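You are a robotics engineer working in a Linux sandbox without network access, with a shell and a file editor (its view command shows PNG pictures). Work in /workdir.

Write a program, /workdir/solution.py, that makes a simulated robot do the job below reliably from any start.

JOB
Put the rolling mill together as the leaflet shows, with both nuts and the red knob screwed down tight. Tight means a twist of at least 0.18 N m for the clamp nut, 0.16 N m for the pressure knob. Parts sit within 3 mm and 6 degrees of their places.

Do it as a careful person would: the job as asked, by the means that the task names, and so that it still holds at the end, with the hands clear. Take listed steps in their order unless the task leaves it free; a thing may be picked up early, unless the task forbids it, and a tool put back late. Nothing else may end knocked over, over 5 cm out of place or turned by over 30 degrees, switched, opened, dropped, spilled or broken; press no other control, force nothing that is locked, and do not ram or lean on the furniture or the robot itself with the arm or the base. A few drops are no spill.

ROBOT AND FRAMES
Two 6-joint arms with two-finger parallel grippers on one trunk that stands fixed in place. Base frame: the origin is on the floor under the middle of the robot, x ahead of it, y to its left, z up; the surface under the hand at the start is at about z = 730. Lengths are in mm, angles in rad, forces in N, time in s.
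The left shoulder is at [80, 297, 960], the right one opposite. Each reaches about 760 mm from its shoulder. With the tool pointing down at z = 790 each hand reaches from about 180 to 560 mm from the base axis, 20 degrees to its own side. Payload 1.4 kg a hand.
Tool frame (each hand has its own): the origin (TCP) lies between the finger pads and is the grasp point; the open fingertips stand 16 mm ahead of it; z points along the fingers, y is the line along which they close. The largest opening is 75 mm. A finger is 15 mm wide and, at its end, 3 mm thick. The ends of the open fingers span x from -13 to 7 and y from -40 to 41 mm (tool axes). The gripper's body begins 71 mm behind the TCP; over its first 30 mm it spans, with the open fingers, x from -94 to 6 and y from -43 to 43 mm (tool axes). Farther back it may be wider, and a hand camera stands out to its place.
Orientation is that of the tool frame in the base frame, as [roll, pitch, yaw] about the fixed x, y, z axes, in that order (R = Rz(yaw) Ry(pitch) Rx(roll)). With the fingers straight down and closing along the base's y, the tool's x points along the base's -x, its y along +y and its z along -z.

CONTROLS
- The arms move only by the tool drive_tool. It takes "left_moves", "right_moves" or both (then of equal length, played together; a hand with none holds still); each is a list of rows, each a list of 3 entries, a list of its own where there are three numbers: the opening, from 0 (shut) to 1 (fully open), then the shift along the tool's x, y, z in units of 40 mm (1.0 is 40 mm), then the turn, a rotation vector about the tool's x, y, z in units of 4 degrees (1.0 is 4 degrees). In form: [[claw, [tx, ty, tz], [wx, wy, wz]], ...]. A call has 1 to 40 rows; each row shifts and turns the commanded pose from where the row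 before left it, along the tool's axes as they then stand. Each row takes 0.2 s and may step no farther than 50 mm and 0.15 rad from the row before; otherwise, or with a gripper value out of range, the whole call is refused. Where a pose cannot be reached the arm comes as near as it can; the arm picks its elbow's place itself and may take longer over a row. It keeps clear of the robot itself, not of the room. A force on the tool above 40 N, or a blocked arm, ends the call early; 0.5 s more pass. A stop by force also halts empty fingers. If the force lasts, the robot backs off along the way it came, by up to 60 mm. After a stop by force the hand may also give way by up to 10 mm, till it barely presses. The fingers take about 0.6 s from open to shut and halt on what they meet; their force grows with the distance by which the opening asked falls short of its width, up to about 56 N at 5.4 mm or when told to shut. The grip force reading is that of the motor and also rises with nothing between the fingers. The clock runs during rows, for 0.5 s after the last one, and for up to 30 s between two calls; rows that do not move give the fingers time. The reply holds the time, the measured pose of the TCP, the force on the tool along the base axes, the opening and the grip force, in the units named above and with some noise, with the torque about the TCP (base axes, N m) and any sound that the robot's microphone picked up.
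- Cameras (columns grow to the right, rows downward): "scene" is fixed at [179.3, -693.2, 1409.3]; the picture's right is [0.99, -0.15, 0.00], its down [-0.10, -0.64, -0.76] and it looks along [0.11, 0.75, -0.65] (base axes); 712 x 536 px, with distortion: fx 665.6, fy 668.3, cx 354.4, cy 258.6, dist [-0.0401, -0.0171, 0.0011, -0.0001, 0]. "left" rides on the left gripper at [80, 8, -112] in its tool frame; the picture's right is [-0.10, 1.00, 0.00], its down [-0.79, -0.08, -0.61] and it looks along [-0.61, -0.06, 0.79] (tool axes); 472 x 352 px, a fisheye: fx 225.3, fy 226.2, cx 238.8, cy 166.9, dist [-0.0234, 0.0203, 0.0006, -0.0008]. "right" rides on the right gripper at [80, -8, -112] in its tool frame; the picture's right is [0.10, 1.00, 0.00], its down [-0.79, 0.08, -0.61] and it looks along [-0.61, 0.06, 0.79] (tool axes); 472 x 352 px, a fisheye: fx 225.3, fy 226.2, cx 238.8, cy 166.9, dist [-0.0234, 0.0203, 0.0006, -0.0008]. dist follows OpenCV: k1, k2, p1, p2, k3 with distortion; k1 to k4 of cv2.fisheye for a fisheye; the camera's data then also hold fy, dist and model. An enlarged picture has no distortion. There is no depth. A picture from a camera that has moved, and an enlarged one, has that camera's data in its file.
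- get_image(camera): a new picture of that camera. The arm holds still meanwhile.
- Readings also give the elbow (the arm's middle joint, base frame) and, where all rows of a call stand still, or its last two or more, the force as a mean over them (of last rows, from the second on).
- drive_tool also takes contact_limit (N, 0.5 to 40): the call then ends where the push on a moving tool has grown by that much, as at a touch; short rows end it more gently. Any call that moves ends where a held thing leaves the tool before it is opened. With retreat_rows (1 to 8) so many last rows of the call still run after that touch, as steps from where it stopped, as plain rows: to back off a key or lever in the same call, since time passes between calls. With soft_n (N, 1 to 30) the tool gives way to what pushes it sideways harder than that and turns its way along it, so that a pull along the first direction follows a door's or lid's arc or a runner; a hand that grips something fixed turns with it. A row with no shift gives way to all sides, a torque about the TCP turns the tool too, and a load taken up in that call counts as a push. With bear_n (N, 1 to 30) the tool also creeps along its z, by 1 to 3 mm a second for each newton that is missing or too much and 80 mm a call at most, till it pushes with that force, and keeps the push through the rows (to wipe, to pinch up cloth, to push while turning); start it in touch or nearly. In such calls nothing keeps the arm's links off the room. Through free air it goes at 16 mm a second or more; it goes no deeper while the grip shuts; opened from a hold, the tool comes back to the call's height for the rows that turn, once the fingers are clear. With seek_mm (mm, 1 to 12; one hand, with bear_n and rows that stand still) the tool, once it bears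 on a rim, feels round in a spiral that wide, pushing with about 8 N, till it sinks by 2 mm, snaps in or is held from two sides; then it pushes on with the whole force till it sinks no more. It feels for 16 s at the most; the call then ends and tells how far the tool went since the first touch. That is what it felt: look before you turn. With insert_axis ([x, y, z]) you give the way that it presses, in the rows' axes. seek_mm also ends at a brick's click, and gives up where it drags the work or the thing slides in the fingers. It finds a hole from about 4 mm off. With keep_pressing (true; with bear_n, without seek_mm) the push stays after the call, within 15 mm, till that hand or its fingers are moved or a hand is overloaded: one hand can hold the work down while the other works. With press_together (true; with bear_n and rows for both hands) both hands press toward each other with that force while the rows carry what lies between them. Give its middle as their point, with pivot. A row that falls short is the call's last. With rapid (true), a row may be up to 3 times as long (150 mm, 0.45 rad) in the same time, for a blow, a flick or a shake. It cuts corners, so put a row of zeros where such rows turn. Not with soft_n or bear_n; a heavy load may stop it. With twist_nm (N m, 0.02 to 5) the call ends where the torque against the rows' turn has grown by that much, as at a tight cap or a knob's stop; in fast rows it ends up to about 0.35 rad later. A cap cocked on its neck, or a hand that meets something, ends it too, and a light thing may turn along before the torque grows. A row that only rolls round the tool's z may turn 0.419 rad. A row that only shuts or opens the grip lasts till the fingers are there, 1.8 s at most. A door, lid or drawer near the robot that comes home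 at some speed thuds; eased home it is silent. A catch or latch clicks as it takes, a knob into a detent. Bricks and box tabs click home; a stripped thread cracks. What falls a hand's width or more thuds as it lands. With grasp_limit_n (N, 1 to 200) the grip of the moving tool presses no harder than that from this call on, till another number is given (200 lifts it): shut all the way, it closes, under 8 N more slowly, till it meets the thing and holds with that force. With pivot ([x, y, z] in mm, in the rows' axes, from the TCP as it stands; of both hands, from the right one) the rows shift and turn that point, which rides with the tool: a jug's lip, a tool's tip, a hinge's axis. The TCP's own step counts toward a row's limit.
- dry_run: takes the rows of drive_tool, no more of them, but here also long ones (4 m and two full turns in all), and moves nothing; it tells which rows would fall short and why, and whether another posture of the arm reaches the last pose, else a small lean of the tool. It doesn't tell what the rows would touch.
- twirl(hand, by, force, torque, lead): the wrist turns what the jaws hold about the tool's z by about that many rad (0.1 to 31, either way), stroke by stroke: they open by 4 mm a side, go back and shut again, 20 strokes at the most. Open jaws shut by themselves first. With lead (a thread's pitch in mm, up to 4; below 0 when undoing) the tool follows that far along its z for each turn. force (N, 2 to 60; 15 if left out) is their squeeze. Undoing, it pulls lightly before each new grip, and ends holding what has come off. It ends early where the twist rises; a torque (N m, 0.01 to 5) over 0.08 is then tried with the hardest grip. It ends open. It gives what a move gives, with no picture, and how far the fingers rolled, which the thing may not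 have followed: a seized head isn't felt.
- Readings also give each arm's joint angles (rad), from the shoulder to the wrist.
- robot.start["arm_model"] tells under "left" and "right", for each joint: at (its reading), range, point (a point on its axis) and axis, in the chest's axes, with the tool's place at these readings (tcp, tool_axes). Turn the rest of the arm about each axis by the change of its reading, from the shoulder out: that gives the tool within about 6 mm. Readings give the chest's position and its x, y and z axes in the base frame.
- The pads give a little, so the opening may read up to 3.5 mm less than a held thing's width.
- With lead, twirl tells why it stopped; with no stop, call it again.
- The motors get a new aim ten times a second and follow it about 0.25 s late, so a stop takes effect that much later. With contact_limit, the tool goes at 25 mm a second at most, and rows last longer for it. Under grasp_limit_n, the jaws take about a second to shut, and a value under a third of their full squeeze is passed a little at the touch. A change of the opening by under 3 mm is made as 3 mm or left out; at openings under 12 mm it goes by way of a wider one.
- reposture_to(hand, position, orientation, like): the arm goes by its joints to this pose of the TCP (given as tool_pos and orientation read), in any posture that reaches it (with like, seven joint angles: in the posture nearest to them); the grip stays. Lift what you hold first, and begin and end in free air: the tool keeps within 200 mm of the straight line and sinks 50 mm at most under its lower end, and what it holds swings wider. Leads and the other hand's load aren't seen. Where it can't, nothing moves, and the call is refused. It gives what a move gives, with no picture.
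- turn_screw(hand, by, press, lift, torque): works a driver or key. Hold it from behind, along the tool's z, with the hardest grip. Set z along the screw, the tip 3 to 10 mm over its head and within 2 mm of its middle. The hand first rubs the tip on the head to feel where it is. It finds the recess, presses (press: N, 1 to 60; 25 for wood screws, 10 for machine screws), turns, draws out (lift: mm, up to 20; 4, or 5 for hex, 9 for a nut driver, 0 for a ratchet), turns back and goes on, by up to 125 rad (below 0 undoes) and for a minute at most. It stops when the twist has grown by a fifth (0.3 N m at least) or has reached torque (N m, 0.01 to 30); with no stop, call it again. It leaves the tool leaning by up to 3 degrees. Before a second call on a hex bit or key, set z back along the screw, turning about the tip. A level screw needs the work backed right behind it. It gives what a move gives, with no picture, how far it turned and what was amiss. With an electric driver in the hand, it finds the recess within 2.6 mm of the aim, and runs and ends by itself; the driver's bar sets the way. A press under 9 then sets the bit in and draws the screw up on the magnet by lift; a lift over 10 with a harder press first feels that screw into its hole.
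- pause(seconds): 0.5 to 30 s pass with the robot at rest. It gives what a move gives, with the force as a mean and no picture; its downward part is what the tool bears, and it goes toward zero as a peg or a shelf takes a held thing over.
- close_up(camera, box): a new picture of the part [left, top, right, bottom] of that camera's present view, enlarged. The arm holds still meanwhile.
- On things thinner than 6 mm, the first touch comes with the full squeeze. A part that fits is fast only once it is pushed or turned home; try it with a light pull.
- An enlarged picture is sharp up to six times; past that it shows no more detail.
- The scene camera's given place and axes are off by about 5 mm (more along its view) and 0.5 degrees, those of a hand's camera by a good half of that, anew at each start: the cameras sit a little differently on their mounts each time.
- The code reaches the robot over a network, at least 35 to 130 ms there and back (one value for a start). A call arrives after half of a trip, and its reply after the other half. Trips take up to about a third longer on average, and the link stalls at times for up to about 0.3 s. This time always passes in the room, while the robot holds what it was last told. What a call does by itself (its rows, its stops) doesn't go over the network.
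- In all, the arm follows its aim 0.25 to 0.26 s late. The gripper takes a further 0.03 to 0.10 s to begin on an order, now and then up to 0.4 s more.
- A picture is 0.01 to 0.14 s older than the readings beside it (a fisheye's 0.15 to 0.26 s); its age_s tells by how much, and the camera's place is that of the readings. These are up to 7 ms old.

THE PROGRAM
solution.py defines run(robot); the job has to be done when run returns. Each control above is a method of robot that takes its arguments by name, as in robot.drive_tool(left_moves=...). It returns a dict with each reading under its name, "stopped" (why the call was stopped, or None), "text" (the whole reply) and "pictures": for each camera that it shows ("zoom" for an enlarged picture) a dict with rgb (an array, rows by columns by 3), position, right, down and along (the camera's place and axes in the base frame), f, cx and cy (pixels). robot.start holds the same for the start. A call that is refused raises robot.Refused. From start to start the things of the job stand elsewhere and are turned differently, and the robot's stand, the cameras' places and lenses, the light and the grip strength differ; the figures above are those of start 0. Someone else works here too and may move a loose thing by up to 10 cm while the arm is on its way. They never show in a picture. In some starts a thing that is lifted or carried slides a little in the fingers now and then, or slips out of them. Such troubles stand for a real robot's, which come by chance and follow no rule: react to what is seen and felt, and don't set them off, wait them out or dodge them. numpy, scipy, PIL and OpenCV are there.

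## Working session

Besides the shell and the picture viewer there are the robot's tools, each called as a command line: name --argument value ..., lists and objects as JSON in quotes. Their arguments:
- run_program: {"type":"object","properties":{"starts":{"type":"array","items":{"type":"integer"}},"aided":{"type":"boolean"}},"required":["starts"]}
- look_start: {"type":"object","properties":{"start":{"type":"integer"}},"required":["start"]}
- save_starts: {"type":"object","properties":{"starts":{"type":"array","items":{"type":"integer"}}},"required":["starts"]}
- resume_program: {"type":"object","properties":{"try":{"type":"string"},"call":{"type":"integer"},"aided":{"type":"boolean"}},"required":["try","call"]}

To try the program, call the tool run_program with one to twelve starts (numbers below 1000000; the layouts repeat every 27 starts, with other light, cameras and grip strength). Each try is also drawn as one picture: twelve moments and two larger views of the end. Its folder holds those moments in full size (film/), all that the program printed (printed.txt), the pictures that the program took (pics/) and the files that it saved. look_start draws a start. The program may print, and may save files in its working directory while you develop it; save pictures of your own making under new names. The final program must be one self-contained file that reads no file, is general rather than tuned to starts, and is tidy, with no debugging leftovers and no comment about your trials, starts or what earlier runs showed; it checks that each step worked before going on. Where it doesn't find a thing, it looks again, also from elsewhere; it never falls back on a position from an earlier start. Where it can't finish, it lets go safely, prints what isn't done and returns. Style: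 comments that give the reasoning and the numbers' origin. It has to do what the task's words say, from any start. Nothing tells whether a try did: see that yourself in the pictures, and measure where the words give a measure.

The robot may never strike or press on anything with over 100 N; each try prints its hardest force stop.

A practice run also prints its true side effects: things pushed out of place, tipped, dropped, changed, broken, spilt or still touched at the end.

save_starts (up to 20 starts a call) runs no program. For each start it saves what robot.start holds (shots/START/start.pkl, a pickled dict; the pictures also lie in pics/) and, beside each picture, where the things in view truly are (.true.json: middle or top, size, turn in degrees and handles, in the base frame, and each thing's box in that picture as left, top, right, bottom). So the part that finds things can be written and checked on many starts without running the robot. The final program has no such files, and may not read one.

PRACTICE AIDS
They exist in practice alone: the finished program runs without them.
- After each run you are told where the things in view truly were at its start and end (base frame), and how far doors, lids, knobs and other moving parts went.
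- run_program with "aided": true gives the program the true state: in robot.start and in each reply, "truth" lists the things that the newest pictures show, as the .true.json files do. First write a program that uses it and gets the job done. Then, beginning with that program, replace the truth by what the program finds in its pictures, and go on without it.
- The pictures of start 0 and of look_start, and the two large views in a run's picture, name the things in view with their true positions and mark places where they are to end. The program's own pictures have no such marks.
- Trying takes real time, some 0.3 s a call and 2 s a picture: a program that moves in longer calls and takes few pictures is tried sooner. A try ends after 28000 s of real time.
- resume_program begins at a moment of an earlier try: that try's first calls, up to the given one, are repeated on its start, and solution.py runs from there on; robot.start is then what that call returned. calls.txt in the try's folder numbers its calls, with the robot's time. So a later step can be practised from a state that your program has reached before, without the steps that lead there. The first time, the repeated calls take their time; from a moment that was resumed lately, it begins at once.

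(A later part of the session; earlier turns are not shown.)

```bash
cd /workdir && cat src/d_robot.py src/f_plan.py
```

```text
# ----------------------------------------------------------------------------------------------
# The arms.  Joints are [yaw, shoulder, elbow, wrist pitch, wrist swing, roll]; lengths and limits
# are those of robot.start["arm_model"].
# ----------------------------------------------------------------------------------------------

LIMITS = np.array([[-2.0, -1.536, 0.35, -1.536, -1.536, -2.059], [2.0, 2.059, 3.054, 1.536, 1.536, 2.059]])
UPPER_ARM, FOREARM, FOREARM_BEND, WRIST_LINK = 264.0, math.hypot(245, 60), math.atan2(60, 245), 74.1
WRIST_TO_TCP = np.array([44, 0, 166.3])
DOWN = np.diag([-1.0, 1.0, -1.0])
FULL_OPENING = 75.0
# How far each moving joint trails its command (rad), measured by driving it to and fro.
FRICTION = np.array([7.5, 21.5, 16.5, 11.5, 11, 12]) * 1e-3
# The middle of that band lies this far from the command when the hand is empty.
EMPTY_SAG = np.array([0, -1.5, -3.5, 0, 0, 0]) * 1e-3
# Newton metres that bend each joint by a radian: they give the sag under a load.
SPRING = np.array([80, 80, 80, 10, 10, 10])


def turns_about(axis, angle):
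    R = np.zeros(np.shape(angle) + (3, 3))
    i, j = (axis + 1) % 3, (axis + 2) % 3
    R[..., axis, axis] = 1
    R[..., i, i] = R[..., j, j] = np.cos(angle)
    R[..., j, i], R[..., i, j] = np.sin(angle), -np.sin(angle)
    return R


def forward(q, side):
    """Tool poses for joint angles (one set or many), and the elbow, wrist pitch axis and wrist."""
    yaw, shoulder, elbow, pitch, sway, roll = np.moveaxis(np.asarray(q), -1, 0)
    fore, tilt = shoulder + elbow - FOREARM_BEND, shoulder + elbow + pitch - np.pi
    out = np.cumsum([20 + UPPER_ARM * np.sin(shoulder), FOREARM * np.sin(fore), -WRIST_LINK * np.sin(tilt)], 0)
    up = np.cumsum([960 + UPPER_ARM * np.cos(shoulder), FOREARM * np.cos(fore), -WRIST_LINK * np.cos(tilt)], 0)
    places = np.stack([60 + out * np.cos(yaw), 300 * side + out * np.sin(yaw), up], -1)
    T = np.zeros(np.shape(yaw) + (4, 4))
    T[..., :3, :3] = turns_about(2, yaw) @ turns_about(1, tilt) @ turns_about(0, sway) @ turns_about(2, roll) @ DOWN
    T[..., :3, 3], T[..., 3, 3] = places[2] + T[..., :3, :3] @ WRIST_TO_TCP, 1
    return T, places


def backward(T, side):
    """Joint angles, elbow up, for tool poses (one or many); where the arm is too short, the elbow is past its limit."""
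    wrist = T[..., :3, 3] - T[..., :3, :3] @ WRIST_TO_TCP - [60, 300 * side, 960]
    yaw = np.arctan2(wrist[..., 1], wrist[..., 0])
    M = turns_about(2, -yaw) @ T[..., :3, :3] @ DOWN
    tilt = np.arctan2(M[..., 0, 2], M[..., 2, 2])
    out = np.hypot(wrist[..., 0], wrist[..., 1]) - 20 + WRIST_LINK * np.sin(tilt)
    up = wrist[..., 2] + WRIST_LINK * np.cos(tilt)
    bend = np.arccos(np.clip((out ** 2 + up ** 2 - UPPER_ARM ** 2 - FOREARM ** 2) / (2 * UPPER_ARM * FOREARM), -1, 1))
    shoulder = np.arctan2(out, up) - np.arctan2(FOREARM * np.sin(bend), UPPER_ARM + FOREARM * np.cos(bend))
    pitch = (tilt - shoulder - bend - FOREARM_BEND) % (2 * np.pi) - np.pi
    return np.stack([yaw, shoulder, bend + FOREARM_BEND, pitch, -np.arcsin(np.clip(M[..., 1, 2], -1, 1)),
                     np.arctan2(M[..., 1, 0], M[..., 1, 1])], -1)


def joint_room(q):
    """Least distance (rad) of any joint from its limits."""
    return np.minimum(q - LIMITS[0], LIMITS[1] - q).min(-1)


# ----------------------------------------------------------------------------------------------
# The gripper, in its tool frame, measured from close-up pictures.  A finger is a wedge; each row
# below is a cut through it: z, least x, most x, inner face and back (from the middle of the pad).
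# ----------------------------------------------------------------------------------------------

FINGER_CUTS = np.array([(16, -3, 4.9, -0.3, 2.3), (14.7, -5.3, 6.5, -0.2, 2.8), (-5, -23.2, 6.5, 0.7, 5.8),
                        (-18, -34.5, 6.5, 1.3, 9.4), (-30, -44.7, 6.5, 1.8, 14.7), (-45, -62.7, 6.5, 2.5, 21),
                        (-55, -94, 6.5, 3, 24.2), (-63, -94, 6.5, 3.3, 24.2)])
GRIPPER_BODY = Shape([box(-94, 6, -43, 43, -101, -71), box(-90, 8, -38, 38, -71, -62)], step=50)


def finger_pieces(side, opening=0.0):
    cuts = [box(x0, x1, side * (y0 + opening / 2), side * (y1 + opening / 2), z, z) for z, x0, x1, y0, y1 in FINGER_CUTS]
    return [np.vstack(cuts[:3])] + [np.vstack(cuts[k:k + 2]) for k in range(2, len(cuts) - 1)]


def finger_cut(z):
    return [np.interp(z, FINGER_CUTS[::-1, 0], FINGER_CUTS[::-1, k]) for k in range(1, 5)]


def gripper_skin():
    """Balls (x, y, z, radius, side of the finger they move with) that cover the gripper and its camera."""
    balls = []
    for z in np.r_[16, 14.7, 11:-20:-4, -24:-63:-6.5]:
        x0, x1, y0, y1 = finger_cut(z)
        across = np.linspace(x0, x1, 2 + int((x1 - x0) / (4 if z > -20 else 7)))
        rim = [(x, y) for x in across for y in (y0, y1)] + [(x, (y0 + y1) / 2) for x in (x0, x1) if y1 - y0 > 8]
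        balls += [(x, s * y, z, 0, s) for x, y in rim for s in BOTH]
    balls += [(x, y, -66, 6, 0) for x in np.linspace(-87, 2, 9) for y in np.linspace(-36, 36, 7)]
    balls += [(x, y, -87, 14, 0) for x in np.linspace(-82, -6, 5) for y in (-31, -10, 10, 31)]
    balls += [(-44, 0, z, 33, 0) for z in (-115, -135, -155)]
    balls += [(x, 0, -122, 10, 0) for x in np.arange(-5, 70, 12)] + [(84, y, -118, 22, 0) for y in (-7, 7)]
    return np.array(balls, float)


FINGERS = {side: Shape(finger_pieces(side), step=50) for side in BOTH}
SKIN = gripper_skin()


def gripper_balls(opening):
    return SKIN[:, :3] + np.outer(SKIN[:, 4], Y * opening / 2), SKIN[:, 3]


class Setback(Exception):
    """Something did not go as planned; the step is thought over and tried again."""


class Arm:
    """One arm with its camera.  Poses are in the mill's frame, joint angles are as the motors read them."""

    def __init__(self, robot, name):
        self.robot, self.name, self.side = robot, name, 1 if name == 'left' else -1
        self.note(robot.start)
        self.aim, self.aim_known = self.reading, True       # rows build on the commanded pose
        self.lens = robot.start['pictures'][name]
        self.given_mount = inv(self.reading) @ camera_pose(self.lens)
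        self.base, self.offsets, self.mount = np.eye(4), np.zeros(6), self.given_mount
        self.asked_opening, self.sag = FULL_OPENING, EMPTY_SAG
        self.held, self.way_out = None, []

    def note(self, reply):
        roll, pitch, yaw = reply[self.name + '_orientation']
        self.reading = pose(rot(Z * yaw) @ rot(Y * pitch) @ rot(X * roll), reply[self.name + '_tool_pos'])
        self.q = backward(self.reading, self.side)
        self.opening, self.reply = reply[self.name + '_width'], reply

    def tool(self, q=None):
        return self.base @ forward((self.q if q is None else q) + self.offsets, self.side)[0]

    def reach(self, T):
        return backward(inv(self.base) @ T, self.side) - self.offsets

    def link_balls(self, q):
        """Centres and radii of balls that cover the upper arm, the forearm and the wrist."""
        elbow, pitch, wrist = forward(q + self.offsets, self.side)[1]
        shoulder = np.array([60, 300 * self.side, 960])
        back = unit((wrist - shoulder) * [1, 1, 0])
        back -= (back @ (pitch - wrist)) * (pitch - wrist) / WRIST_LINK ** 2
        centres = np.vstack([np.linspace(shoulder, elbow, 5)[1:], np.linspace(elbow, pitch, 7)[1:],
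                             wrist + np.outer([0, 45], unit(back))])
        return apply(self.base, centres), np.array([50, 50, 50, 65, 60, 50, 45, 45, 45, 48, 40, 38])

    # -- moving

    def drive(self, commands, **options):
        """Sends joint commands, one for each 0.2 s.  The robot rounds rows to two decimals; so does this."""
        rows = []
        for goal in forward(np.array(commands), self.side)[0]:
            distance, angle = gap(self.aim, goal)
            for left in range(max(1, math.ceil(distance / 48), math.ceil(angle / 8.2)), 0, -1):
                step = inv(self.aim) @ between(self.aim, goal, 1 / left)
                shift, turn = np.round(step[:3, 3] / 40, 2), np.round(np.degrees(rotvec(step[:3, :3])) / 4, 2)
                self.aim = self.aim @ pose(rot(np.radians(4 * turn)), 40 * shift)
                rows.append([self.asked_opening / FULL_OPENING, shift.tolist(), turn.tolist()])
        for first in range(0, len(rows), 40):
            self.note(self.robot.drive_tool(**{self.name + '_moves': rows[first:first + 40]}, **options))
            if self.reply['stopped']:
                self.lose_aim()
                raise Setback(f'the {self.name} arm was stopped: {self.reply["stopped"]}')

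    def lose_aim(self):
        """After a stop, or a move that the robot steered itself, the commanded pose is only roughly known."""
        self.aim, self.aim_known = self.reading, False

    def regain_aim(self):
        """In free air: a move to a pose given outright makes the commanded pose known again."""
        if not self.aim_known:
            T = forward(np.clip(self.q + self.lead(self.q), LIMITS[0] + 0.02, LIMITS[1] - 0.02), self.side)[0]
            angles = [math.atan2(T[2, 1], T[2, 2]), -math.asin(T[2, 0]), math.atan2(T[1, 0], T[0, 0])]
            self.note(self.robot.reposture_to(hand=self.name, position=T[:3, 3].tolist(), orientation=angles,
                                              like=self.reply[self.name + '_joint angles']))
            self.aim, self.aim_known = T, True

    def follow(self, path, rest=3, **options):
        """Runs along joint angles; each joint's command leads by what its friction holds it back.

        The wrist takes about a second to catch up, so some rows of rest follow before anything is looked at."""
        path = np.vstack([self.q, path])
        k = np.arange(1, len(path))
        trend = path[np.minimum(k + 1, len(path) - 1)] - path[np.maximum(k - 3, 0)]
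        commands = path[1:] + [self.lead(q) for q in path[1:]] + FRICTION * np.clip(trend / 0.004, -1, 1)
        self.drive(np.clip([*commands, *[commands[-1]] * rest], LIMITS[0] + 0.005, LIMITS[1] - 0.005), **options)

    def twist(self, path, torque):
        """Runs along joint angles with a turning thing in the hand; True if that stopped it with this torque."""
        try:
            self.follow(path, 0, twist_nm=torque)
        except Setback:
            if 'torque grew' not in self.reply['stopped']:
                raise
        return bool(self.reply['stopped'])

    def line(self, goal, step=8.0, partly=False):
        """Joint angles along the straight way to a tool pose, step mm (or step / 3 degrees) apart."""
        start = self.tool()
        distance, angle = gap(start, goal)
        n = max(2, math.ceil(max(distance, 3 * angle) / step))
        path = np.vstack([self.q, self.reach(np.array([between(start, goal, k / n) for k in range(1, n + 1)]))])
        possible = np.cumprod((joint_room(path[1:]) > -0.02) & (abs(np.diff(path, axis=0)).max(1) < 0.5)).sum()
        if possible < n and not partly:
            raise Setback(f'the {self.name} arm cannot follow a straight line there')
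        return path[1:possible + 1] if possible else path[:1]

    def glide(self, goal, step=8.0, rest=3):
        self.follow(self.line(goal, step), rest)

    def settle(self, goal, swings=6, size=1.8):
        """Comes to rest within about 1 mm of a pose, where plain moves stick up to 10 mm off.

        The joints swing about the goal with fading strokes, so friction cannot hold them to one side.
        What error stays is sag, and is allowed for from then on."""
        q = self.shake(goal, swings, size)
        note('SAG', self.name, self.held and self.held.kind.name, (q * 1000).round().tolist(), ((self.lead(q) + q - self.q) * 1000).round(1).tolist())
        self.sag = self.sag + (0.7 if joint_distance(q, self.q) > 5 else 0.3) * np.clip(q - self.q, -0.03, 0.03)

    def shake(self, goal, swings=5, size=1.8):
        q, n = self.line(goal)[-1], 4 * swings
        wave = np.r_[0, np.linspace(size, 0.7, n) * np.sin(np.arange(1, n + 1) * np.pi / 2), 0]
        # Neighbouring joints swing against each other, which keeps the tool's own swing small.
        self.drive(q + self.lead(q) + np.outer(wave, FRICTION * [1, 1, -1, -1, -1, 1]))
        return q

    def jaws(self, opening, rows=4, **options):
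        """Sets the opening (mm) with the arm at rest and its springs slack."""
        self.asked_opening = float(np.clip(opening, 0, FULL_OPENING))
        self.sag = EMPTY_SAG
        self.drive([self.q + self.sag] * rows, **options)

    def lead(self, q):
        """How far the command must lead the joints against their sag and the weight of what is held."""
        if self.held is None:
            return self.sag
        height = (self.tool(q + np.vstack([np.zeros(6), 1e-4 * np.eye(6)])) @ self.held.grip)[:, 2, 3]
        return self.sag + (height[1:] - height[0]) / 1e-4 * 9.81e-6 * self.held.kind.grams / SPRING

    # -- seeing

    def camera(self, q=None):
        return self.tool(q) @ self.mount

    def blockers(self, T=None):
        T = self.tool() if T is None else T
        return [(GRIPPER_BODY, T)] + [(FINGERS[s], T @ pose(p=Y * s * self.opening / 2)) for s in BOTH]

    def fisheye(self, points, q=None):
        """Where points fall in the camera's plain picture (its small distortion does not matter here)."""
        x = apply(inv(self.camera(q)), points)
        sideways = norm(x[:, :2], axis=1, keepdims=True) + 1e-9
        return self.lens['f'] * np.arctan2(sideways, x[:, 2:]) * x[:, :2] / sideways + [self.lens['cx'], self.lens['cy']]

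    def look(self, points, widest=300):
        """An enlarged picture that just holds the points."""
        pixels = self.fisheye(np.asarray(points))
        size = np.array(self.lens['rgb'].shape[1::-1])
        low, high = np.clip(pixels.min(0), 0, size - 1), np.clip(pixels.max(0), 0, size - 1)
        half = np.clip((high - low) / 2, 30, widest / 2)
        middle = np.clip((low + high) / 2, half, size - 1 - half)
        corners = np.r_[middle - half, middle + half].round().astype(int).tolist()
        picture = self.robot.close_up(camera=self.name, box=corners)['pictures']['zoom']
        view = View(picture)
        view.q, view.opening = backward(view.T @ inv(self.given_mount), self.side), self.opening
        self.q = view.q
        self.place_view(view)
        return view

    def place_view(self, view):
        """Gives a view the pose that the present calibration says it was taken from."""
        T = self.tool(view.q)
        view.T = T @ self.mount
        view.blockers = [(GRIPPER_BODY, T)] + [(FINGERS[s], T @ pose(p=Y * s * view.opening / 2)) for s in BOTH]


# ----------------------------------------------------------------------------------------------
# Choosing how to take a part: one grip has to work both where the part lies and where it goes.
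# Where none does, the part is set down on the way, turned over or within the other arm's reach.
# ----------------------------------------------------------------------------------------------

# The corners of fingers, body and camera: whichever way the hand is held, one of them is the lowest.
GRIPPER_CORNERS = np.vstack([FINGERS[-1].hull, FINGERS[1].hull, GRIPPER_BODY.hull, box(62, 106, -29, 29, -140, -96)])
LIFT = np.array([8 * Z, 45 * Z])


@functools.cache
def grips_of(kind):
    """Tool poses in the part's frame that hold it well, with the width between the pads and a cost."""
    shape, found, done = kind.shape, [], []
    step = 2 if shape.radius < 30 else 3 if shape.radius < 56 else 4
    ups = np.unique(np.round([rest[2, :3] @ twin[:3, :3] for rest in kind.rests for twin in kind.twins], 3), axis=0)
    for direction, width in kind.spans:
        axes = swing(Y, direction)
        plane = square_grid(shape.radius + 10, 1.5) @ axes[:, ::2].T
        borne = [(shape.distance(plane + s * (width / 2 - 0.15) * direction) < 0)
                 & (shape.distance(plane + s * (width / 2 + 0.5) * direction) > 0) for s in BOTH]
        touch = plane[borne[0] & borne[1]]
        touch = touch[np.random.default_rng(0).permutation(len(touch))[:400]]
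        places = square_grid(shape.radius + 15, step)
        for R in (axes @ rot_y(angle) @ flip for angle in range(0, 360, 15) for flip in (np.eye(3), HALF_TURN)):
            if any(abs(kind.twins[:, :3, :3] @ R - other).max((1, 2)).min() < 0.01 for other in done):
                continue
            done.append(R)
            points, skin = (touch @ R)[:, ::2], shape.skin @ R
            near = places[cdist(places, points).min(1) < 15]
            x, z = np.moveaxis(points - near[:, None], -1, 0)
            on_pad = (z < 14) & (z > -10) & (x < 5.5) & (x > finger_cut(z)[0] + 1)
            count = on_pad.sum(1, keepdims=True) + 1e-9
            middle = on_pad @ points / count
            spread = np.sqrt(np.maximum(on_pad @ points ** 2 / count - middle ** 2, 0).sum(1)) + 1e-9
            depth = 16 - (middle - near)[:, 1]
            # Nothing wider than the grip may lie under the fingers, and nothing may reach the palm.
            x, z = np.moveaxis(skin[abs(skin[:, 1]) > width / 2 + 0.8][:, ::2] - near[:, None], -1, 0)
            clear = ~((z < 18) & (x < 8.5) & (x > finger_cut(z)[0] - 2)).any(1) & (skin[:, 2].min() - near[:, 1] > -55)
            # A broad patch near the part's middle keeps it from swivelling, and one well inside the tips from popping out.
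            cost = 4 / spread + norm(middle, axis=1) * math.sqrt(kind.grams) / 400 + 0.25 * np.maximum(8 - depth, 0)
            cost += abs(near[:, 0] - middle[:, 0] - 3) / 20
            cost[~clear | (count[:, 0] < 3) | (depth < 3.5) | (cost > 6)] = np.inf
            # Keep the best and then those farthest from the ones kept: cramped places need the odd ones.
            good, kept = np.flatnonzero(cost < min(4, cost.min() + 1.6)), []
            apart = np.full(len(good), 99.0)
            while len(kept) < 20 and (apart > 2.5).any():
                kept.append(good[(apart / (0.6 + cost[good] - cost.min())).argmax()])
                apart = np.minimum(apart, norm(near[good] - near[kept[-1]], axis=1))
            # For each way of lying, also the best that keeps the hand 1.5 mm off the ground.
            for up in ups[ups @ R[:, 2] < 0]:
                lowest = near @ (up @ R)[::2] + (GRIPPER_CORNERS @ (up @ R)).min() - abs(up @ R[:, 1]) * (width + 14) / 2
                allowed = np.where(lowest > (shape.hull @ up).min() + 1.5, cost, np.inf)
                kept += [allowed.argmin()] * int(allowed.min() < np.inf)
            found += [(pose(R, R[:, ::2] @ near[k]), width, cost[k]) for k in sorted(set(kept))]
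    return [np.array(column) for column in zip(*found)]


def lowest_point(tools, widths):
    return (tools[..., 2, :3] @ GRIPPER_CORNERS.T).min(-1) + tools[..., 2, 3] - abs(tools[..., 2, 1]) * widths / 2


def odd_grips(kind, T, arms, obstacles):
    """Grips a little askew of the listed ones, found by trial for a place where none of those gets at the part."""
    tools, widths, costs = grips_of(kind)
    tools, rng, found = kind.twins[:, None] @ tools, np.random.default_rng(0), []
    # Shifts (mm) and turns (rad) along the tool's axes that each spoil a grip about as much.
    leeway = np.array([2, 2, 1.2, 0.12, 0.15, 0.2])

    def trial(k, twin, grip, change):
        tool = tools[twin, grip] @ turned(pose(p=(change * leeway)[:3]), rot((change * leeway)[3:]), 8 * Z)
        room, cost = 6.0, costs[grip] + change @ change / 2
        for q in arms[k].reach(np.array([shifted(T @ tool, by) for by in (0 * Z, LIFT[-1])])):
            room = min(room, 100 * joint_room(q) - 5)
            room = obstacles[k].arm_clearance(arms[k], q, min(widths[grip] + 14, FULL_OPENING), cap=room)
        return room + 2 * min(room, 3) - cost, (k, twin, grip), change, (tool, widths[grip], cost + 2)

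    seeds = np.argwhere([(joint_room(arm.reach(T @ tools)) > 0) & (lowest_point(T @ tools, widths) > TABLE_Z - 20) for arm in arms])
    trials = [trial(*seed, np.zeros(6)) for seed in rng.permutation(seeds)[:600]]
    for survivors, changes in ((60, 15), (25, 40), (12, 60)):
        trials = sorted(trials, key=lambda t: -t[0])[:survivors]
        for i, _ in itertools.product(range(len(trials)), range(changes)):
            changed = trial(*trials[i][1], trials[i][2] + rng.normal(size=6) * rng.uniform(0.1, 0.7))
            trials[i] = max(trials[i], changed, key=lambda t: t[0])
        found += [t[3] for t in trials]
    return [np.array(column) for column in zip(*found)]


def square_grid(reach, step):
    line = np.arange(-(reach // step), reach // step + 1) * step
    return np.stack(np.meshgrid(line, line), -1).reshape(-1, 2)


def stations_on(corners, step):
    """Points along a broken line, the corners among them."""
    return np.vstack([corners[0]] + [np.linspace(a, b, 1 + math.ceil(norm(b - a) / step))[1:]
                                     for a, b in zip(corners, corners[1:])])


class Stop:
    """A pose at which a part is taken or left, with the cost of every grip there for both arms.

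    Costs start as what the joints alone say; check() adds what things in the way say."""

    def __init__(self, kind, T, arms, obstacles, grips, failures, way=LIFT, slides=(0,), seat=None, toll=0.0, goal=False):
        self.kind, self.T, self.arms, self.obstacles, self.grips = kind, T, arms, obstacles, grips
        self.seat, self.toll, self.goal, self.moves = seat, toll, goal, {}
        self.way, self.slides = (seat.way, range(0, seat.slide + 1, 6)) if seat else (way, slides)
        tools = T @ kind.twins[:, None] @ grips[0]
        floor = min(ground_level(T[:3, 3]), apply(T, kind.shape.hull)[:, 2].min()) - 1 - self.slides[-1]
        hopeful = (lowest_point(tools, grips[1]) > floor) & (tools[..., 2, 2] < 0.1)
        tools, self.cost = tools[hopeful], np.full((2,) + hopeful.shape, np.inf, np.float32)
        lifted = tools.copy()
        lifted[:, :3, 3] += self.way[-1]
        cost = 1.2 * (1 + tools[:, 2, 2])
        # A pose within some 20 mm and 0.4 rad of one that has failed is likely to fail as well.
        for failed in failures:
            shift, turn = norm(tools[:, :3, 3] - failed[:3, 3], axis=1), norm(tools[:, :3, :3] - failed[:3, :3], axis=(1, 2))
            cost += 6 * np.exp(-(shift / 20) ** 2 - (turn / 0.4) ** 2 / 2)
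        for k, arm in enumerate(arms):
            room = np.minimum(joint_room(arm.reach(tools)), joint_room(arm.reach(lifted)))
            self.cost[k][hopeful] = np.where(room > 0.07, cost + 0.12 / np.maximum(room, 0.07), np.inf)

    def clearance(self, k, tool, offsets, opening):
        arm, room = self.arms[k], 10.0
        for by in offsets:
            q = arm.reach(shifted(tool, by))
            room = self.obstacles[k].arm_clearance(arm, q, opening, cap=room) if joint_room(q) > 0.05 else -1
            if room < 2:
                break
        return room

    def check(self, k, twin, grip):
        tool, width = self.T @ self.kind.twins[twin] @ self.grips[0][grip], self.grips[1][grip]
        best = (np.inf, None)
        for slide in self.slides:
            end = slide * Z
            corners = [end] + [corner for corner in self.way if not slide or corner[2] > slide]
            carried = self.clearance(k, tool, stations_on(corners, 10), width)
            if carried < 2:
                continue
            # Coming to a part takes more room than letting go of it.
            for spare in (16, 7) if self.seat else (22, 14, 9):
                opening = min(width + spare, FULL_OPENING)
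                for back in (-50 * tool[:3, 2], unit(self.way[0]) * 50):
                    offsets = stations_on([end, end + back], 10)
                    room = self.clearance(k, tool, offsets, opening)
                    if room >= 2 and self.passes_part(tool, offsets - end, opening):
                        extra = 5 / carried + 5 / room - 1 + slide / 8 + (3 if self.seat else 12) / spare
                        best = min(best, (extra, Move(self, self.arms[k], tool, width, opening, back, slide)),
                                   key=lambda option: option[0])
                        break
            if best[0] < 1.5 + slide / 8:
                break
        self.cost[k, twin, grip] += best[0]
        self.moves[k, twin, grip] = best[1]

    def cramped(self):
        """Whether there are fewer than four grips to choose from."""
        keys = np.argwhere(np.isfinite(self.cost))
        for key in map(tuple, keys[np.argsort(self.cost[tuple(keys.T)])][:1000]):
            if key not in self.moves:
                self.check(*key)
            if self.moves[key] and sum(map(bool, self.moves.values())) >= 4:
                return False
        return True

    def passes_part(self, tool, offsets, opening):
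        centres, radii = gripper_balls(opening)
        centres = apply(inv(self.T), apply(tool, centres) + offsets[:, None])
        return (self.kind.shape.distance(centres.reshape(-1, 3)).reshape(centres.shape[:2]) - radii).min() > 0.5


# The tool's pose on the part, the opening for coming and going, the way back from there, and how far the part sinks.
Move = collections.namedtuple('Move', 'stop arm tool width opening back slide')


def swept_by(move):
    """Centres and radii of balls that cover the hand and the arm on their ways to and from a stop."""
    arm, end = move.arm, move.slide * Z
    centres, radii = gripper_balls(move.opening)
    tools = [shifted(move.tool, by) for by in stations_on([end + move.back, end, *move.stop.way], 10)]
    balls = [(apply(T, centres), radii) for T in tools] + [arm.link_balls(arm.reach(T)) for T in tools]
    return [np.concatenate(column) for column in zip(*balls)]


class InHand:
    """Stands for the first stop when the part is already held: only the last of the grips is open to it."""
    toll, goal = 0.0, False

    def __init__(self, arm_number, grips):
        self.cost = np.full((2, 1, len(grips[1])), np.inf, np.float32)
        self.cost[arm_number, 0, -1] = 0
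        self.moves = {(arm_number, 0, len(grips[1]) - 1): None}


def best_route(stops, grip_costs, most_legs):
    """Cheapest chain of carries from the first stop to a goal: its cost, and the two moves of each leg.

    Only the chain that looks cheapest is checked against obstacles; that repeats until it stays the cheapest."""
    table = np.array([stop.cost.min(1) for stop in stops])              # stop, arm, grip
    tolls, goals = np.array([stop.toll for stop in stops]), np.array([stop.goal for stop in stops])
    for _ in range(20000):
        ahead = np.where(goals, tolls, np.inf)
        tables = []
        for _ in range(most_legs):
            leaving = table + ahead[:, None, None].astype(np.float32)
            leaving[0] = np.inf
            tables.append((leaving.argmin(0), table + leaving.min(0) + grip_costs))
            ahead = np.where(goals, 0, tables[-1][1].min((1, 2))) + tolls
        if not np.isfinite(ahead[0]):
            return np.inf, []
        here, legs, unchecked = 0, [], []
        for targets, totals in tables[::-1]:
            if not goals[here]:
                k, grip = np.unravel_index(totals[here].argmin(), totals[here].shape)
                ends = [(i, (k, stops[i].cost[k, :, grip].argmin(), grip)) for i in (here, targets[k, grip])]
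                unchecked += [(i, key) for i, key in ends if key not in stops[i].moves]
                here = ends[1][0]
                legs.append([stops[i].moves.get(key) for i, key in ends])
        if not unchecked:
            return ahead[0], legs
        # The stops at both ends are the cramped ones; sifting them first saves most of the work.
        i, (k, _, grip) = min(unchecked, key=lambda u: 0 < u[0] < len(stops) - 1)
        while (key := (k, stops[i].cost[k, :, grip].argmin(), grip)) not in stops[i].moves and np.isfinite(stops[i].cost[key]):
            stops[i].check(*key)
        table[i, k, grip] = stops[i].cost[k, :, grip].min()
    return np.inf, []
```

```bash
cd /workdir && cat src/f_find.py src/c_parts.py
```

```text
# ----------------------------------------------------------------------------------------------
# Finding parts: edges that nothing known accounts for mark the places worth trying, every way of
# lying is tried there, and the poses that account for the most edge length win.
# ----------------------------------------------------------------------------------------------

FRAME = frame_shape()
HERE = np.eye(4)
FIXTURES = Shape(MAT.pieces + FRAME.pieces, MAT.lines + FRAME.lines, step=4)
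# The share of a wrongly placed outline that finds some edge all the same.
CHANCE = 0.35
# A guess gains 1 for each mm of edge that it explains, and this for each square mm of its colour.
AREA_WORTH = 0.1
Guess = collections.namedtuple('Guess', 'kind T match gain')


def ground_level(point):
    return 0.0 if (point[:2] > MAT.low[:2]).all() and (point[:2] < MAT.high[:2]).all() else TABLE_Z


def grounded(shape, T):
    """A pose that was seen to float or sink by a few mm, put on the mat or the table."""
    lowest = apply(T, shape.hull)[:, 2].min()
    return shifted(T, ((0 if lowest > TABLE_Z / 2 else TABLE_Z) - lowest) * Z) if lowest < 4 else T


def register(view):
    """Corrects a view's pose, good to about 3 mm as it comes, by the mat and the frame where it shows them."""
    if edge_match(FIXTURES, HERE, view)[1] > 300:
        T = slide_into_place(FIXTURES, HERE, view, 7, rolls=(-1, 0, 1))[0]
        T = fit(FIXTURES, T, [view], stiffness(3, 0.5), (3, 1.5), expected=HERE, limit=800)[0]
        if edge_match(FIXTURES, T, view)[0] > 0.4:
            view.move(inv(T))


def silhouette(view, pieces, T=HERE, grow=0):
    mask = np.zeros(view.size[::-1], np.uint8)
    for piece in pieces:
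        points = apply(T, piece)
        points = points[(points - view.T[:3, 3]) @ view.T[:3, 2] > 5]
        if len(points):
            cv2.fillConvexPoly(mask, cv2.convexHull((8 * view.project(points)).round().astype(np.int32)), 1, shift=3)
    return grown(mask, grow)


def grown(mask, pixels):
    disc = cv2.getStructuringElement(cv2.MORPH_ELLIPSE, (2 * round(abs(pixels)) + 1,) * 2)
    return (cv2.dilate if pixels > 0 else cv2.erode)(mask.astype(np.uint8), disc) > 0


def weigh_pixels(view, known):
    """Maps, one for each colour of part, from 1 (such a part is here) to -1 (none is), 0 where it cannot be told.

    Bare ground is a wide smooth stretch with the tint of the table or the mat.  Tints are logs of
    red over green and green over blue; the limits come from pictures of the parts and the ground."""
    x, y, _ = np.moveaxis(view.on_level(np.stack(np.meshgrid(*map(np.arange, view.size)), -1), TABLE_Z), -1, 0)
    scale = view.scale(view.on_level(view.size / 2, 0))
    usable = (x > TABLE.low[0] + 8) & (x < 400) & (y > TABLE.low[1] + 8) & (y < TABLE.high[1] - 40)
    for shape, T in view.blockers + known:
        usable &= ~silhouette(view, shape.pieces, T, 2 + scale)
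    red, green, blue = np.moveaxis(np.log(cv2.GaussianBlur(view.rgb.astype(np.float32), (0, 0), 1.2) + 8), -1, 0)
    on_mat, frame = silhouette(view, MAT.pieces[:1]), silhouette(view, FRAME.pieces, grow=2 * scale)
    tones = np.array([red - green, green - blue, green])
    as_table = tones - on_mat * np.float32([0.16, 0.05, -0.6])[:, None, None]
    plain = usable & ~frame & (abs(as_table[0] - 0.1) < 0.15) & (abs(as_table[1] - 0.17) < 0.15)
    usual = np.median(as_table[:, plain], 1) if plain.sum() > 2000 else np.array([0.1, 0.17, 5.1])
    warm, yellow, bright = tones - usual[:, None, None]
    tinted = dict(red=warm > 0.5, yellow=(yellow > 0.28) & (warm <= 0.5), green=(warm < -0.17) & (yellow > warm + 0.08))
    cloth = grown((yellow < -0.3) & (warm < -0.1), 1.5 * scale)
    unlike = as_table - usual[:, None, None]
    odd = (np.hypot(unlike[0], 0.7 * unlike[1]) > 0.11) & (on_mat | (red < math.log(250)))
    smooth = (np.sqrt(cv2.blur(sum(g * g for g in view.slopes).mean(2), (3, 3))) < 0.016) & ~odd
    _, labels, stats, _ = cv2.connectedComponentsWithStats(smooth.astype(np.uint8), connectivity=4)
    ground = grown(smooth & (stats[labels, cv2.CC_STAT_AREA] > (42 * scale) ** 2), 2) & ~odd
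    ground |= cloth | frame & tinted['green']
    # Shadows, steel that mirrors the ground, and whatever is seen at the nests or the mat's rim are doubtful.
    rim = grown(on_mat, 3 * scale) & ~grown(on_mat, -3 * scale)
    nests = silhouette(view, MAT.pieces[1:] + [MAT.lines[0][0]], grow=2 * scale)
    tinted['yellow'] &= ~nests | (yellow > 0.45)
    grey = np.where(nests | rim | frame, 0.1, np.where(odd & (unlike[0] < 0), 1, 0.4))
    # Brass shines white in places, and most of the knob is steel.
    shares = dict(grey=1, dark=np.where(bright < -0.68, 1.4, 0.6), red=1, yellow=0.3, green=0)
    view.evidence = dict(usable=usable, head=tinted['red'] & usable)
    for colour, share in shares.items():
        chance = grey * share
        for other, mask in tinted.items():
            chance = np.where(mask, 1 if other == colour else -0.3 if other == 'yellow' else -1, chance)
        view.evidence[colour] = np.where(ground, -1, chance) * usable
    view.evidence = {name: image.astype(np.float32) for name, image in view.evidence.items()}


def look_up(view, image, points):
    pixel = view.project(points).astype(np.float32)
    return cv2.remap(image, pixel, None, cv2.INTER_NEAREST)


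def likely_places(views, colour):
    """Places on the table, at least 15 mm apart, where the views show something of a colour."""
    grid = np.stack(np.meshgrid(np.arange(-200, 400, 4.0), np.arange(-540, 560, 4.0), [10], indexing='ij'), -1)[:, :, 0]
    total = count = 0
    for view in views:
        shown = view.evidence['head' if colour == 'red' else colour]
        blurred = cv2.GaussianBlur(np.maximum(shown, 0), (0, 0), 5 * view.scale(view.on_level(view.size / 2, 0)))
        total, count = total + look_up(view, blurred, grid), count + look_up(view, view.evidence['usable'], grid)
    density, places = total / np.maximum(count, 1), []
    while density.max() > (0.24 if colour == 'grey' else 0.35):
        places.append(grid[np.unravel_index(density.argmax(), density.shape)])
        density[norm(grid - places[-1], axis=2) < 15] = 0
    return places


def best_lies(kind, place, view, reach, lies=None, count=3):
    """Tries every way of lying within reach (mm) of a place: the best poses, each with its gain."""
    eye, scale = view.T[:3, 3], view.scale(place)
    cell = max(2, round(1.6 * scale))
    n = math.ceil(reach * scale / cell)
    pad = n + math.ceil(2 * kind.shape.radius * scale / cell) + 2
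    corner = np.round(view.project(place) / cell).astype(int) - pad
    areas = view.evidence[kind.colour][::cell, ::cell]
    whole = np.concatenate([direction_maps(view, cell)[:, :len(areas), :areas.shape[1]] - CHANCE - 0.1, areas[None]])
    maps = np.zeros((len(whole), 2 * pad + 1, 2 * pad + 1), np.float32)
    (u0, v0), (u1, v1) = np.maximum(corner, 0), np.minimum(corner + 2 * pad + 1, areas.shape[::-1])
    maps[:, v0 - corner[1]:v1 - corner[1], u0 - corner[0]:u1 - corner[0]] = whole[:, v0:v1, u0:u1]
    windows = np.lib.stride_tricks.sliding_window_view(maps, (2 * n + 1, 2 * n + 1), (1, 2))
    results = []
    for lie in kind.lies if lies is None else lies:
        T = shifted(lie, [*(place - lie[:3, :3] @ kind.shape.middle)[:2], ground_level(place)])
        points, length, area = kind.shape.sketch(unit(eye - T[:3, 3]) @ T[:3, :3])
        pixel, ahead, inner = np.split(view.project(apply(T, points)), 3)
        way = ahead - pixel
        k = np.round(np.arctan2(way[:, 0], -way[:, 1]) * DIRECTIONS / np.pi).astype(int) % DIRECTIONS
        u, v = np.clip(np.round(np.array([pixel, inner]) / cell).astype(int) - corner - n, 0, 2 * (pad - n)).T
        gain = length * windows[k, v[:, 0], u[:, 0]].mean(0) + area * AREA_WORTH * windows[-1, v[:, 1], u[:, 1]].mean(0)
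        i, j = np.unravel_index(gain.argmax(), gain.shape)
        results.append((gain[i, j], T, (np.array([j, i]) - n) * cell))
    best = []
    for gain, T, step in sorted(results, key=lambda r: -r[0])[:count]:
        centre = apply(T, kind.shape.middle)
        best.append((gain, shifted(T, view.on_level(view.project(centre) + step, centre[2]) - centre)))
    return best


def coverage(view, shape, T):
    """Share of a shape that a view shows."""
    return view.shows(apply(T, shape.skin[::len(shape.skin) // 30])).mean()


def judge(kind, T, views):
    """How well a pose explains views that may each be a few mm off."""
    rows = []
    for view in views:
        own = (slide_into_place(kind.shape, T, view, 4) or [T])[0]
        own = fit(kind.shape, own, [view], stiffness(2, 1), (1.5, 1), limit=120)[0]
        match, length = edge_match(kind.shape, own, view, 0.6)
        area = view.evidence[kind.colour][silhouette(view, kind.shape.pieces, own)].sum() / view.scale(T[:3, 3]) ** 2
        rows.append((match, length + 1e-6, (match - CHANCE) * length + area * AREA_WORTH, coverage(view, kind.shape, own)))
    match, length, gain, shown = np.array(rows).T
    return Guess(kind, T, np.average(match, weights=length), gain.sum() / np.maximum(shown, 0.5).sum())


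def search(views, kinds, known, wanted=lambda place: True):
    """Poses of loose parts of these kinds (each listed as often as it may occur) among known things."""
    for view in views:
        weigh_pixels(view, known)
    places = {colour: list(filter(wanted, likely_places(views, colour))) for colour in {kind.colour for kind in kinds}}
    guesses = []
    for kind in dict.fromkeys(kinds):
        reach, tried, rough, taken = 10 + 0.4 * kind.shape.radius, [], [], []
        for place in places[kind.colour]:
            if all(norm(place - other) > 0.8 * reach for other in tried):
                tried.append(place)
                ring = lathe([(kind.shape.radius, 10)], at=place, sides=12)
                ranked = sorted(views, key=lambda v: norm(v.project(place) - v.size / 2) / 2000 - v.shows(ring).mean())
                for view in ranked[:2]:
                    if view.shows(place[None])[0]:
                        rough += [(*found, view) for found in best_lies(kind, place, view, reach)]
        for gain, T, source in sorted(rough, key=lambda r: -r[0]):
            if len(taken) == min(8, 2 * len(views)) + 6 * kinds.count(kind) or gain < -20:
                break
            if all(max(np.divide(kind.gap(T, other), (6, 25))) > 1 for other in taken):
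                taken.append(T)
                shares = np.array([coverage(view, kind.shape, T) for view in views])
                good = [views[k] for k in np.argsort(-shares)[:3] if shares[k] >= 0.6 * shares.max()]
                T = fit(kind.shape, T, [source], stiffness([8, 8, 3], 12), (3, 2, 1.2), limit=120)[0]
                both = fit(kind.shape, T, good, stiffness(8, 15), (4, 3, 2), limit=120)[0]
                guesses.append(max((judge(kind, U, good) for U in (T, both)), key=lambda guess: guess.gain))
    return winners([guess for guess in guesses if guess.match > 0.4 and guess.gain > 25], kinds)


def winners(guesses, kinds):
    """The best guesses that neither overlap nor outnumber the parts that there are."""
    found = []
    for guess in sorted(guesses, key=lambda guess: -guess.gain):
        spare = kinds.count(guess.kind) > sum(other.kind is guess.kind for other in found)
        if spare and all(overlap(guess, other) < 0.45 for other in found):
            found.append(guess)
    return found


def merge(kind, T, views):
    """Fits each view by itself and averages them, allowing 1.2 mm and 0.4 degrees for the view's own pose."""
    for reaches in ((3, 2, 1), (1.5, 0.7)):
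        total, pull = 0, 0
        for view in views:
            own = (slide_into_place(kind.shape, T, view, 5) or [T])[0]
            own, information = fit(kind.shape, own, [view], stiffness(6, 10), reaches, limit=250)
            information = np.linalg.inv(np.linalg.inv(information) + np.linalg.inv(stiffness(1.2, 0.4)))
            total, pull = total + information, pull + information @ offset(own, T)
        T = nudged(T, np.linalg.solve(total, pull))
    return T


def refine(guess, views):
    """A part may lean on the mat's rim or on a nest: tries leaning poses near a guess, and keeps the best."""
    kind, centre = guess.kind, apply(guess.T, guess.kind.shape.middle)
    leans = [rot_z(way) @ rot_x(lean) @ rot_z(turn - way) @ guess.T[:3, :3]
             for lean in (12, 25) for way in range(0, 360, 45) for turn in (-8, 0, 8)]
    tries = [T for view in views for _, T in best_lies(kind, centre, view, 9, [kind.resting(R) for R in leans], 2)]
    return max((judge(kind, merge(kind, T, views), views) for T in [guess.T] + tries), key=lambda guess: guess.gain)


def overlap(a, b):
    """How much of the smaller of two parts the other covers from above.  Unlike colours are not mixed up."""
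    if {a.kind.colour, b.kind.colour} == {'yellow', 'green'}:
        return 0.0
    outlines = [cv2.convexHull(apply(p.T, p.kind.shape.hull)[:, :2].astype(np.float32)) for p in (a, b)]
    return cv2.intersectConvexConvex(*outlines)[0] / min(map(cv2.contourArea, outlines))


def follow_up(view, shape, T, prior, reach, tries=()):
    """Fits a shape that is within reach (mm) of where it is expected: its pose, match and edge length in sight."""
    starts = [T, *tries] + [U for start in (T, *tries) for U in slide_into_place(shape, start, view, reach, count=2)]
    fits = [fit(shape, U, [view], prior, (2.5, 1.5, 0.8), expected=T, limit=150)[0] for U in starts]
    fits = [U for k, U in enumerate(fits) if all(max(gap(U, other)) > 0.3 for other in fits[:k])]
    match, length = np.array([edge_match(shape, U, view, 0.4, once=True) for U in fits]).T
    gain = (match - CHANCE) * length / (length.max() + 1) - [0.004 * offset(U, T) @ prior @ offset(U, T) for U in fits]
    best = fits[gain.argmax()]
    best = fit(shape, best, [view], prior, (0.8, 0.5), expected=T, limit=600)[0]
    return best, *edge_match(shape, best, view, 0.4)


def find_leaflet(views):
    """The card stands behind the mat: bare table just outside its foot and sides, none just inside."""
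    up = np.array([0.5, 0, 0.866])
    inside = np.array([6 * up + y * Y for y in np.linspace(-200, 200, 30)]
                      + [h * up + s * 205 * Y for h in range(10, 80, 10) for s in BOTH])
    outside = np.where(abs(inside[:, 1:2]) > 202, inside * [0, 1.07, 0] - 5 * X, inside * Y - 7 * X)
    feet = np.array([(x, y, TABLE_Z) for x in range(170, 350, 4) for y in range(-120, 120, 4)])
    for view in views:
        weigh_pixels(view, [])
    best = (-np.inf, None)
    for yaw in range(-24, 25, 2):
        score = 0
        for view in views:
            bare = np.where(view.evidence['green'] == -1, 1, -view.evidence['usable']).astype(np.float32)
            for sign, points in ((-1, inside), (1, outside)):
                score = score + sign * look_up(view, bare, feet[:, None] + points @ rot_z(yaw).T).sum(1)
        best = max(best, (score.max(), pose(rot_z(yaw), feet[score.argmax()])), key=lambda b: b[0])
    return fit(LEAFLET, best[1], views, stiffness([4, 4, 0.1], [0.01, 0.01, 1]), (4, 2))[0]


# ----------------------------------------------------------------------------------------------
# The kit, measured from close-up pictures.  Each part is drawn as it sits in the finished mill:
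# x toward the back, y along the rollers toward the hand wheel, z up.
# ----------------------------------------------------------------------------------------------

BOTH = (-1, 1)


def frame_shape():
    """Origin on the mat, midway between the four posts."""
    pieces = [box(-69.7, 49.3, -91.5, 59.5, 0, 12)]
    for sy in BOTH:
        pieces.append(box(-13.5, 13.5, sy * 35.1, sy * 52.9, 12, 40))
        post = np.vstack([box(13.5, 28.9, 35.1, 52.9, 12, 119.3), box(15.3, 27.1, 36.9, 51.1, 12, 122)])
        pieces += [post * [sx, sy, 1] for sx in BOTH]
        pieces.append(lathe([(2.95, 122), (2.95, 146.7), (2, 147.8)], at=(-sy * 21.25, sy * 44, 0), sides=18))
    pieces += walls(-60.3, -37.7, -11.3, 11.3, 12, 28.2, 3.9) + walls(-30.7, 30.7, -90.8, -53.3, 12, 20.2, 2.9)
    label = np.array([[-61.9, -74.9, 12], [-47.8, -74.9, 12], [-47.8, -34.8, 12], [-61.9, -34.8, 12]])
    return Shape(pieces, [(label, Z)], step=2.5)


def block_shape(height):
    """H-shaped from above, with a U groove whose centre is 6.8 mm under the top."""
    top = height / 2
    groove = [(6.25 * math.sin(a), top - 6.8 - 6.25 * math.cos(a)) for a in np.radians(np.arange(0, 91, 18))]
    groove += [(6.25, top - 2), (8.2, top)]
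    pieces = [box(-13, 13, -12.05, 12.05, -top, groove[0][1])]
    for s in BOTH:
        pieces += [prism([(s * a[0], a[1]), (s * b[0], b[1]), (s * 13, a[1]), (s * 13, b[1])], -12.05, 12.05)
                   for a, b in zip(groove, groove[1:])]
        pieces += [box(s * 13, s * 17.9, sy * 9.45, sy * 12.05, -top, top) for sy in BOTH]
    return Shape(pieces, step=1.2)


def roller_shape(long_ends):
    pieces = [lathe([(16.6, -30.3), (17, -29.9), (17, 29.9), (16.6, 30.3)], 1)]
    pieces += [lathe([(6, s * 30.3), (6, s * 57.2)], 1, sides=18) for s in BOTH]
    pieces += [lathe([(5, s * 57.2), (5, s * 77.9), (3.5, s * 79.7)], 1, sides=18) for s in long_ends]
    return Shape(pieces, step=2)


def yoke_shape():
    pieces = [box(-12.9, 12.9, -54, 54, -1.3, 13)]
    for s in BOTH:
        pieces += [box(-17.9, 17.9, s * 54, s * 56.6, -13, 13), box(-12.9, 12.9, s * 35.6, s * 54, -13, -1.3)]
    return Shape(pieces, step=2)


def gear_shape():
    tooth = prism([(14.6, -1.55), (14.6, 1.55), (18.6, -0.78), (18.6, 0.78)], -7.05, 7.05)
    pieces = [lathe([(15.1, -7.05), (15.1, 7.05)], 1, sides=22)] + [tooth @ rot_y(k * 360 / 22).T for k in range(22)]
    return Shape(pieces, [circle(6.25, s * 7.05 * Y, s * Y) for s in BOTH], step=2.4)


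def guard_shape():
    pieces = [box(-25.9, 25.9, -14, 14, 48, 50.7), box(-25.9, 25.9, -14, -11.6, -50.7, 48)]
    return Shape(pieces + [box(s * 25.9, s * 23.5, -11.6, 14, -50.7, 48) for s in BOTH], step=2.5)


def wheel_shape():
    pieces = [lathe([(34.1, -5.1), (35.4, -3), (35.4, 3), (34.1, 5.1)], 1, sides=36)]
    pieces += [lathe([(11, s * 5.1), (11, s * 9.9)], 1) for s in BOTH]
    return Shape(pieces, [circle(5.35, s * 9.9 * Y, s * Y) for s in BOTH], step=2)


def rest_shape():
    peg = np.vstack([box(-5.9, 5.9, -5.9, 5.9, -30.5, 21.9), box(-4.9, 4.9, -4.9, 4.9, -32, 21.9)])
    lips = [box(-16.9, 16.9, s * 27.9, s * 25.5, 26.3, 32.2) for s in BOTH]
    return Shape([peg, box(-16.9, 16.9, -27.9, 27.9, 21.9, 26.3)] + lips, step=2)


def bridge_shape():
    holes = [circle(6.3, 5 * Z, Z)] + [circle(4.3, (-s * 21.25, s * 44, 5), Z) for s in BOTH]
    return Shape([box(-29, 29, -53, 53, -5, 5)], holes, step=2)


def nut_shape():
    pieces = [lathe([(11.13, -3.44), (12.09, -2.48), (12.09, 6.63), (11.13, 7.59)]), lathe([(7.49, -7.59), (7.49, -3.44)])]
    return Shape(pieces, [circle(3.7, s * 7.59 * Z, s * Z) for s in BOTH], step=1.2)


def knob_shape():
    return Shape([lathe([(16, 11.7), (18, 13.7), (18, 24.85), (15.35, 26.55)], sides=8),
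                  lathe([(6.05, -10.4), (6.05, 11.7)], sides=18), lathe([(9, -14.55), (9, -10.4)], sides=18),
                  lathe([(3.75, -26.75), (4.95, -25.55), (4.95, -14.55)], sides=18)])


HALF_TURN = rot_z(180)


class Kind:
    """A sort of part.  downs are the ways it can lie, spans (direction, width) the ways it can be gripped;
    a flip about z, or any turn about an axis, may leave it looking the same."""

    def __init__(self, name, shape, colour, grams, downs, spans, flip=True, axis=None, steady=9):
        self.steady = steady
        self.name, self.shape, self.colour, self.grams, self.spans, self.axis = name, shape, colour, grams, spans, axis
        self.flips = [np.eye(3), HALF_TURN] if flip else [np.eye(3)]
        spins = [np.eye(3)] if axis is None else [rot(axis * a) for a in np.radians(range(0, 360, 15))]
        self.twins = np.array([pose(flip @ spin) for flip in self.flips for spin in spins])
        self.rests = [self.resting(swing(down, -Z)) for down in downs]

    def resting(self, R, at=(0, 0, 0)):
        """The pose with this orientation whose lowest point is level with a place."""
        return pose(R, np.asarray(at) - Z * (self.shape.hull @ R[2]).min())

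    def nearest(self, T, reference):
        """Of the poses that look the same as T, the one that is turned least from the reference."""
        R = nearest_rotation(reference[:3, :3])
        options = [T[:3, :3] @ F for F in self.flips]
        if self.axis is not None:
            options = [swing(R @ self.axis, option @ self.axis) @ R for option in options]
        return pose(max(options, key=lambda option: (option * R).sum()), T[:3, 3])

    def gap(self, T, reference):
        return gap(self.nearest(T, reference), reference)

    def period(self, rest):
        """Degrees of turn about the upright after which a lying part looks the same."""
        return next(p for p in (1, 180, 360) if self.gap(pose(rot_z(p)) @ rest, rest)[1] < 0.1 or p == 360)

    def lies(self):
        """Every way of lying on a level top, in steps that move no corner by more than 5 mm."""
        found = []
        for rest in self.rests:
            period = self.period(rest)
            steps = math.ceil(math.radians(period) * self.shape.radius / 5)
            found += [pose(rot_z(period * k / steps)) @ rest for k in range(steps)]
        return found


def block_kind(name, height, grams):
    return Kind(name, block_shape(height), 'yellow', grams, (-Z, Z, Y, X), [(Y, 24.1), (X, 35.8), (Z, height)])


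SHORT_BLOCK, TALL_BLOCK = block_kind('short bearing block', 19, 125), block_kind('tall bearing block', 34, 210)
PLAIN_ROLLER = Kind('plain roller', roller_shape(BOTH), 'grey', 560, [-Z], [(X, 34)], axis=Y)
DIMPLED_ROLLER = Kind('dimpled roller', roller_shape([-1]), 'dark', 570, [-Z], [(X, 34)], flip=False, axis=Y)
YOKE = Kind('pressure yoke', yoke_shape(), 'grey', 480, (-Z, Z, X), [(X, 25.8), (Z, 26)])
GEAR = Kind('steel gear', gear_shape(), 'grey', 100, (-Z, Y), [(X, 37.2), (Y, 14.1)], axis=Y)
GUARD = Kind('gear guard', guard_shape(), 'yellow', 60, (-Z, -Y, Y, X, Z), [(X, 51.8), (Y, 28)], flip=False)
WHEEL = Kind('hand wheel', wheel_shape(), 'dark', 150, (Y, -Z), [(X, 70.8), (Y, 10.2)], axis=Y, steady=1)
REST = Kind('feed rest', rest_shape(), 'grey', 130, (-Z, Z, (1, 0, -0.22), (0, 1, -0.43)), [(Y, 55.8), (X, 33.8)])
BRIDGE = Kind('bridge plate', bridge_shape(), 'green', 480, [-Z], [(X, 58)])
NUT = Kind('clamp nut', nut_shape(), 'grey', 40, (-Z, Z, X, (1, 0, 1), (1, 0, -1)), [(X, 24.2), (Z, 15.2)],
           flip=False, axis=Z, steady=3)
KNOB = Kind('pressure knob', knob_shape(), 'red', 60, ((0.883, 0.366, -0.293), Z), [(X, 36)], flip=False, axis=Z)
# The middle of the head that is turned, and the squeeze (N) under which the pads slip on it at about 0.5 N m.
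NUT.head, NUT.squeeze, KNOB.head, KNOB.squeeze = 3.0, 200, 19.5, 200
NUT.pitch, KNOB.pitch, TURNS = 1.0, 1.5, 6.2      # mm a turn, and turns from where a thread catches to where it is tight


class Seat:
    """A part's place, and the way out of it as offsets (mm); the part goes in by that way backward.
    slide is how far it may be left to sink in its guides where the hand cannot follow it down."""

    def __init__(self, kind, place, way, slide=0, twist=None):
        self.kind, self.T, self.way, self.slide, self.twist = kind, pose(p=place), np.array(way, float), slide, twist
        self.part = None


def leaflet_steps():
    """The seats in the leaflet's order.  Heights add up from the frame's sills (40) and the parts' sizes;
    each way passes 7 mm clear of where the part enters its guides, and ends clear of the studs (148)."""
    def up(*heights):
        return [h * Z for h in heights]

    return [
        *(Seat(SHORT_BLOCK, (0, s * 44, 49.5), up(89, 124), slide=24) for s in BOTH),
        Seat(PLAIN_ROLLER, (0, 0, 52), up(26, 94, 124), slide=12),
        *(Seat(TALL_BLOCK, (0, s * 44, 76), up(70, 105), slide=12) for s in BOTH),
        Seat(DIMPLED_ROLLER, (0, 0, 86), up(26, 60, 90), slide=6),
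        Seat(YOKE, (0, 0, 106), up(36, 70)),
        *(Seat(GEAR, (0, -64.5, z), [(0, -29, 0), (0, -42, 40)]) for z in (52, 86)),
        Seat(GUARD, (0, -72, 62.7), [(0, 0, 14), (0, -34, 14), (0, -45, 35)]),
        Seat(WHEEL, (0, 68, 52), [(0, 29, 0), (0, 42, 40)]),
        Seat(REST, (-49, 0, 42.7), [(0, 0, 24), (-20, 0, 49)]),
        Seat(BRIDGE, (0, 0, 127), up(33, 58)),
        *(Seat(NUT, (-s * 21.25, s * 44, 146), up(16, 41), twist=0.18) for s in BOTH),
        Seat(KNOB, (0, 0, 156), up(10, 45), twist=0.16)]


KIT = [seat.kind for seat in leaflet_steps()]
```

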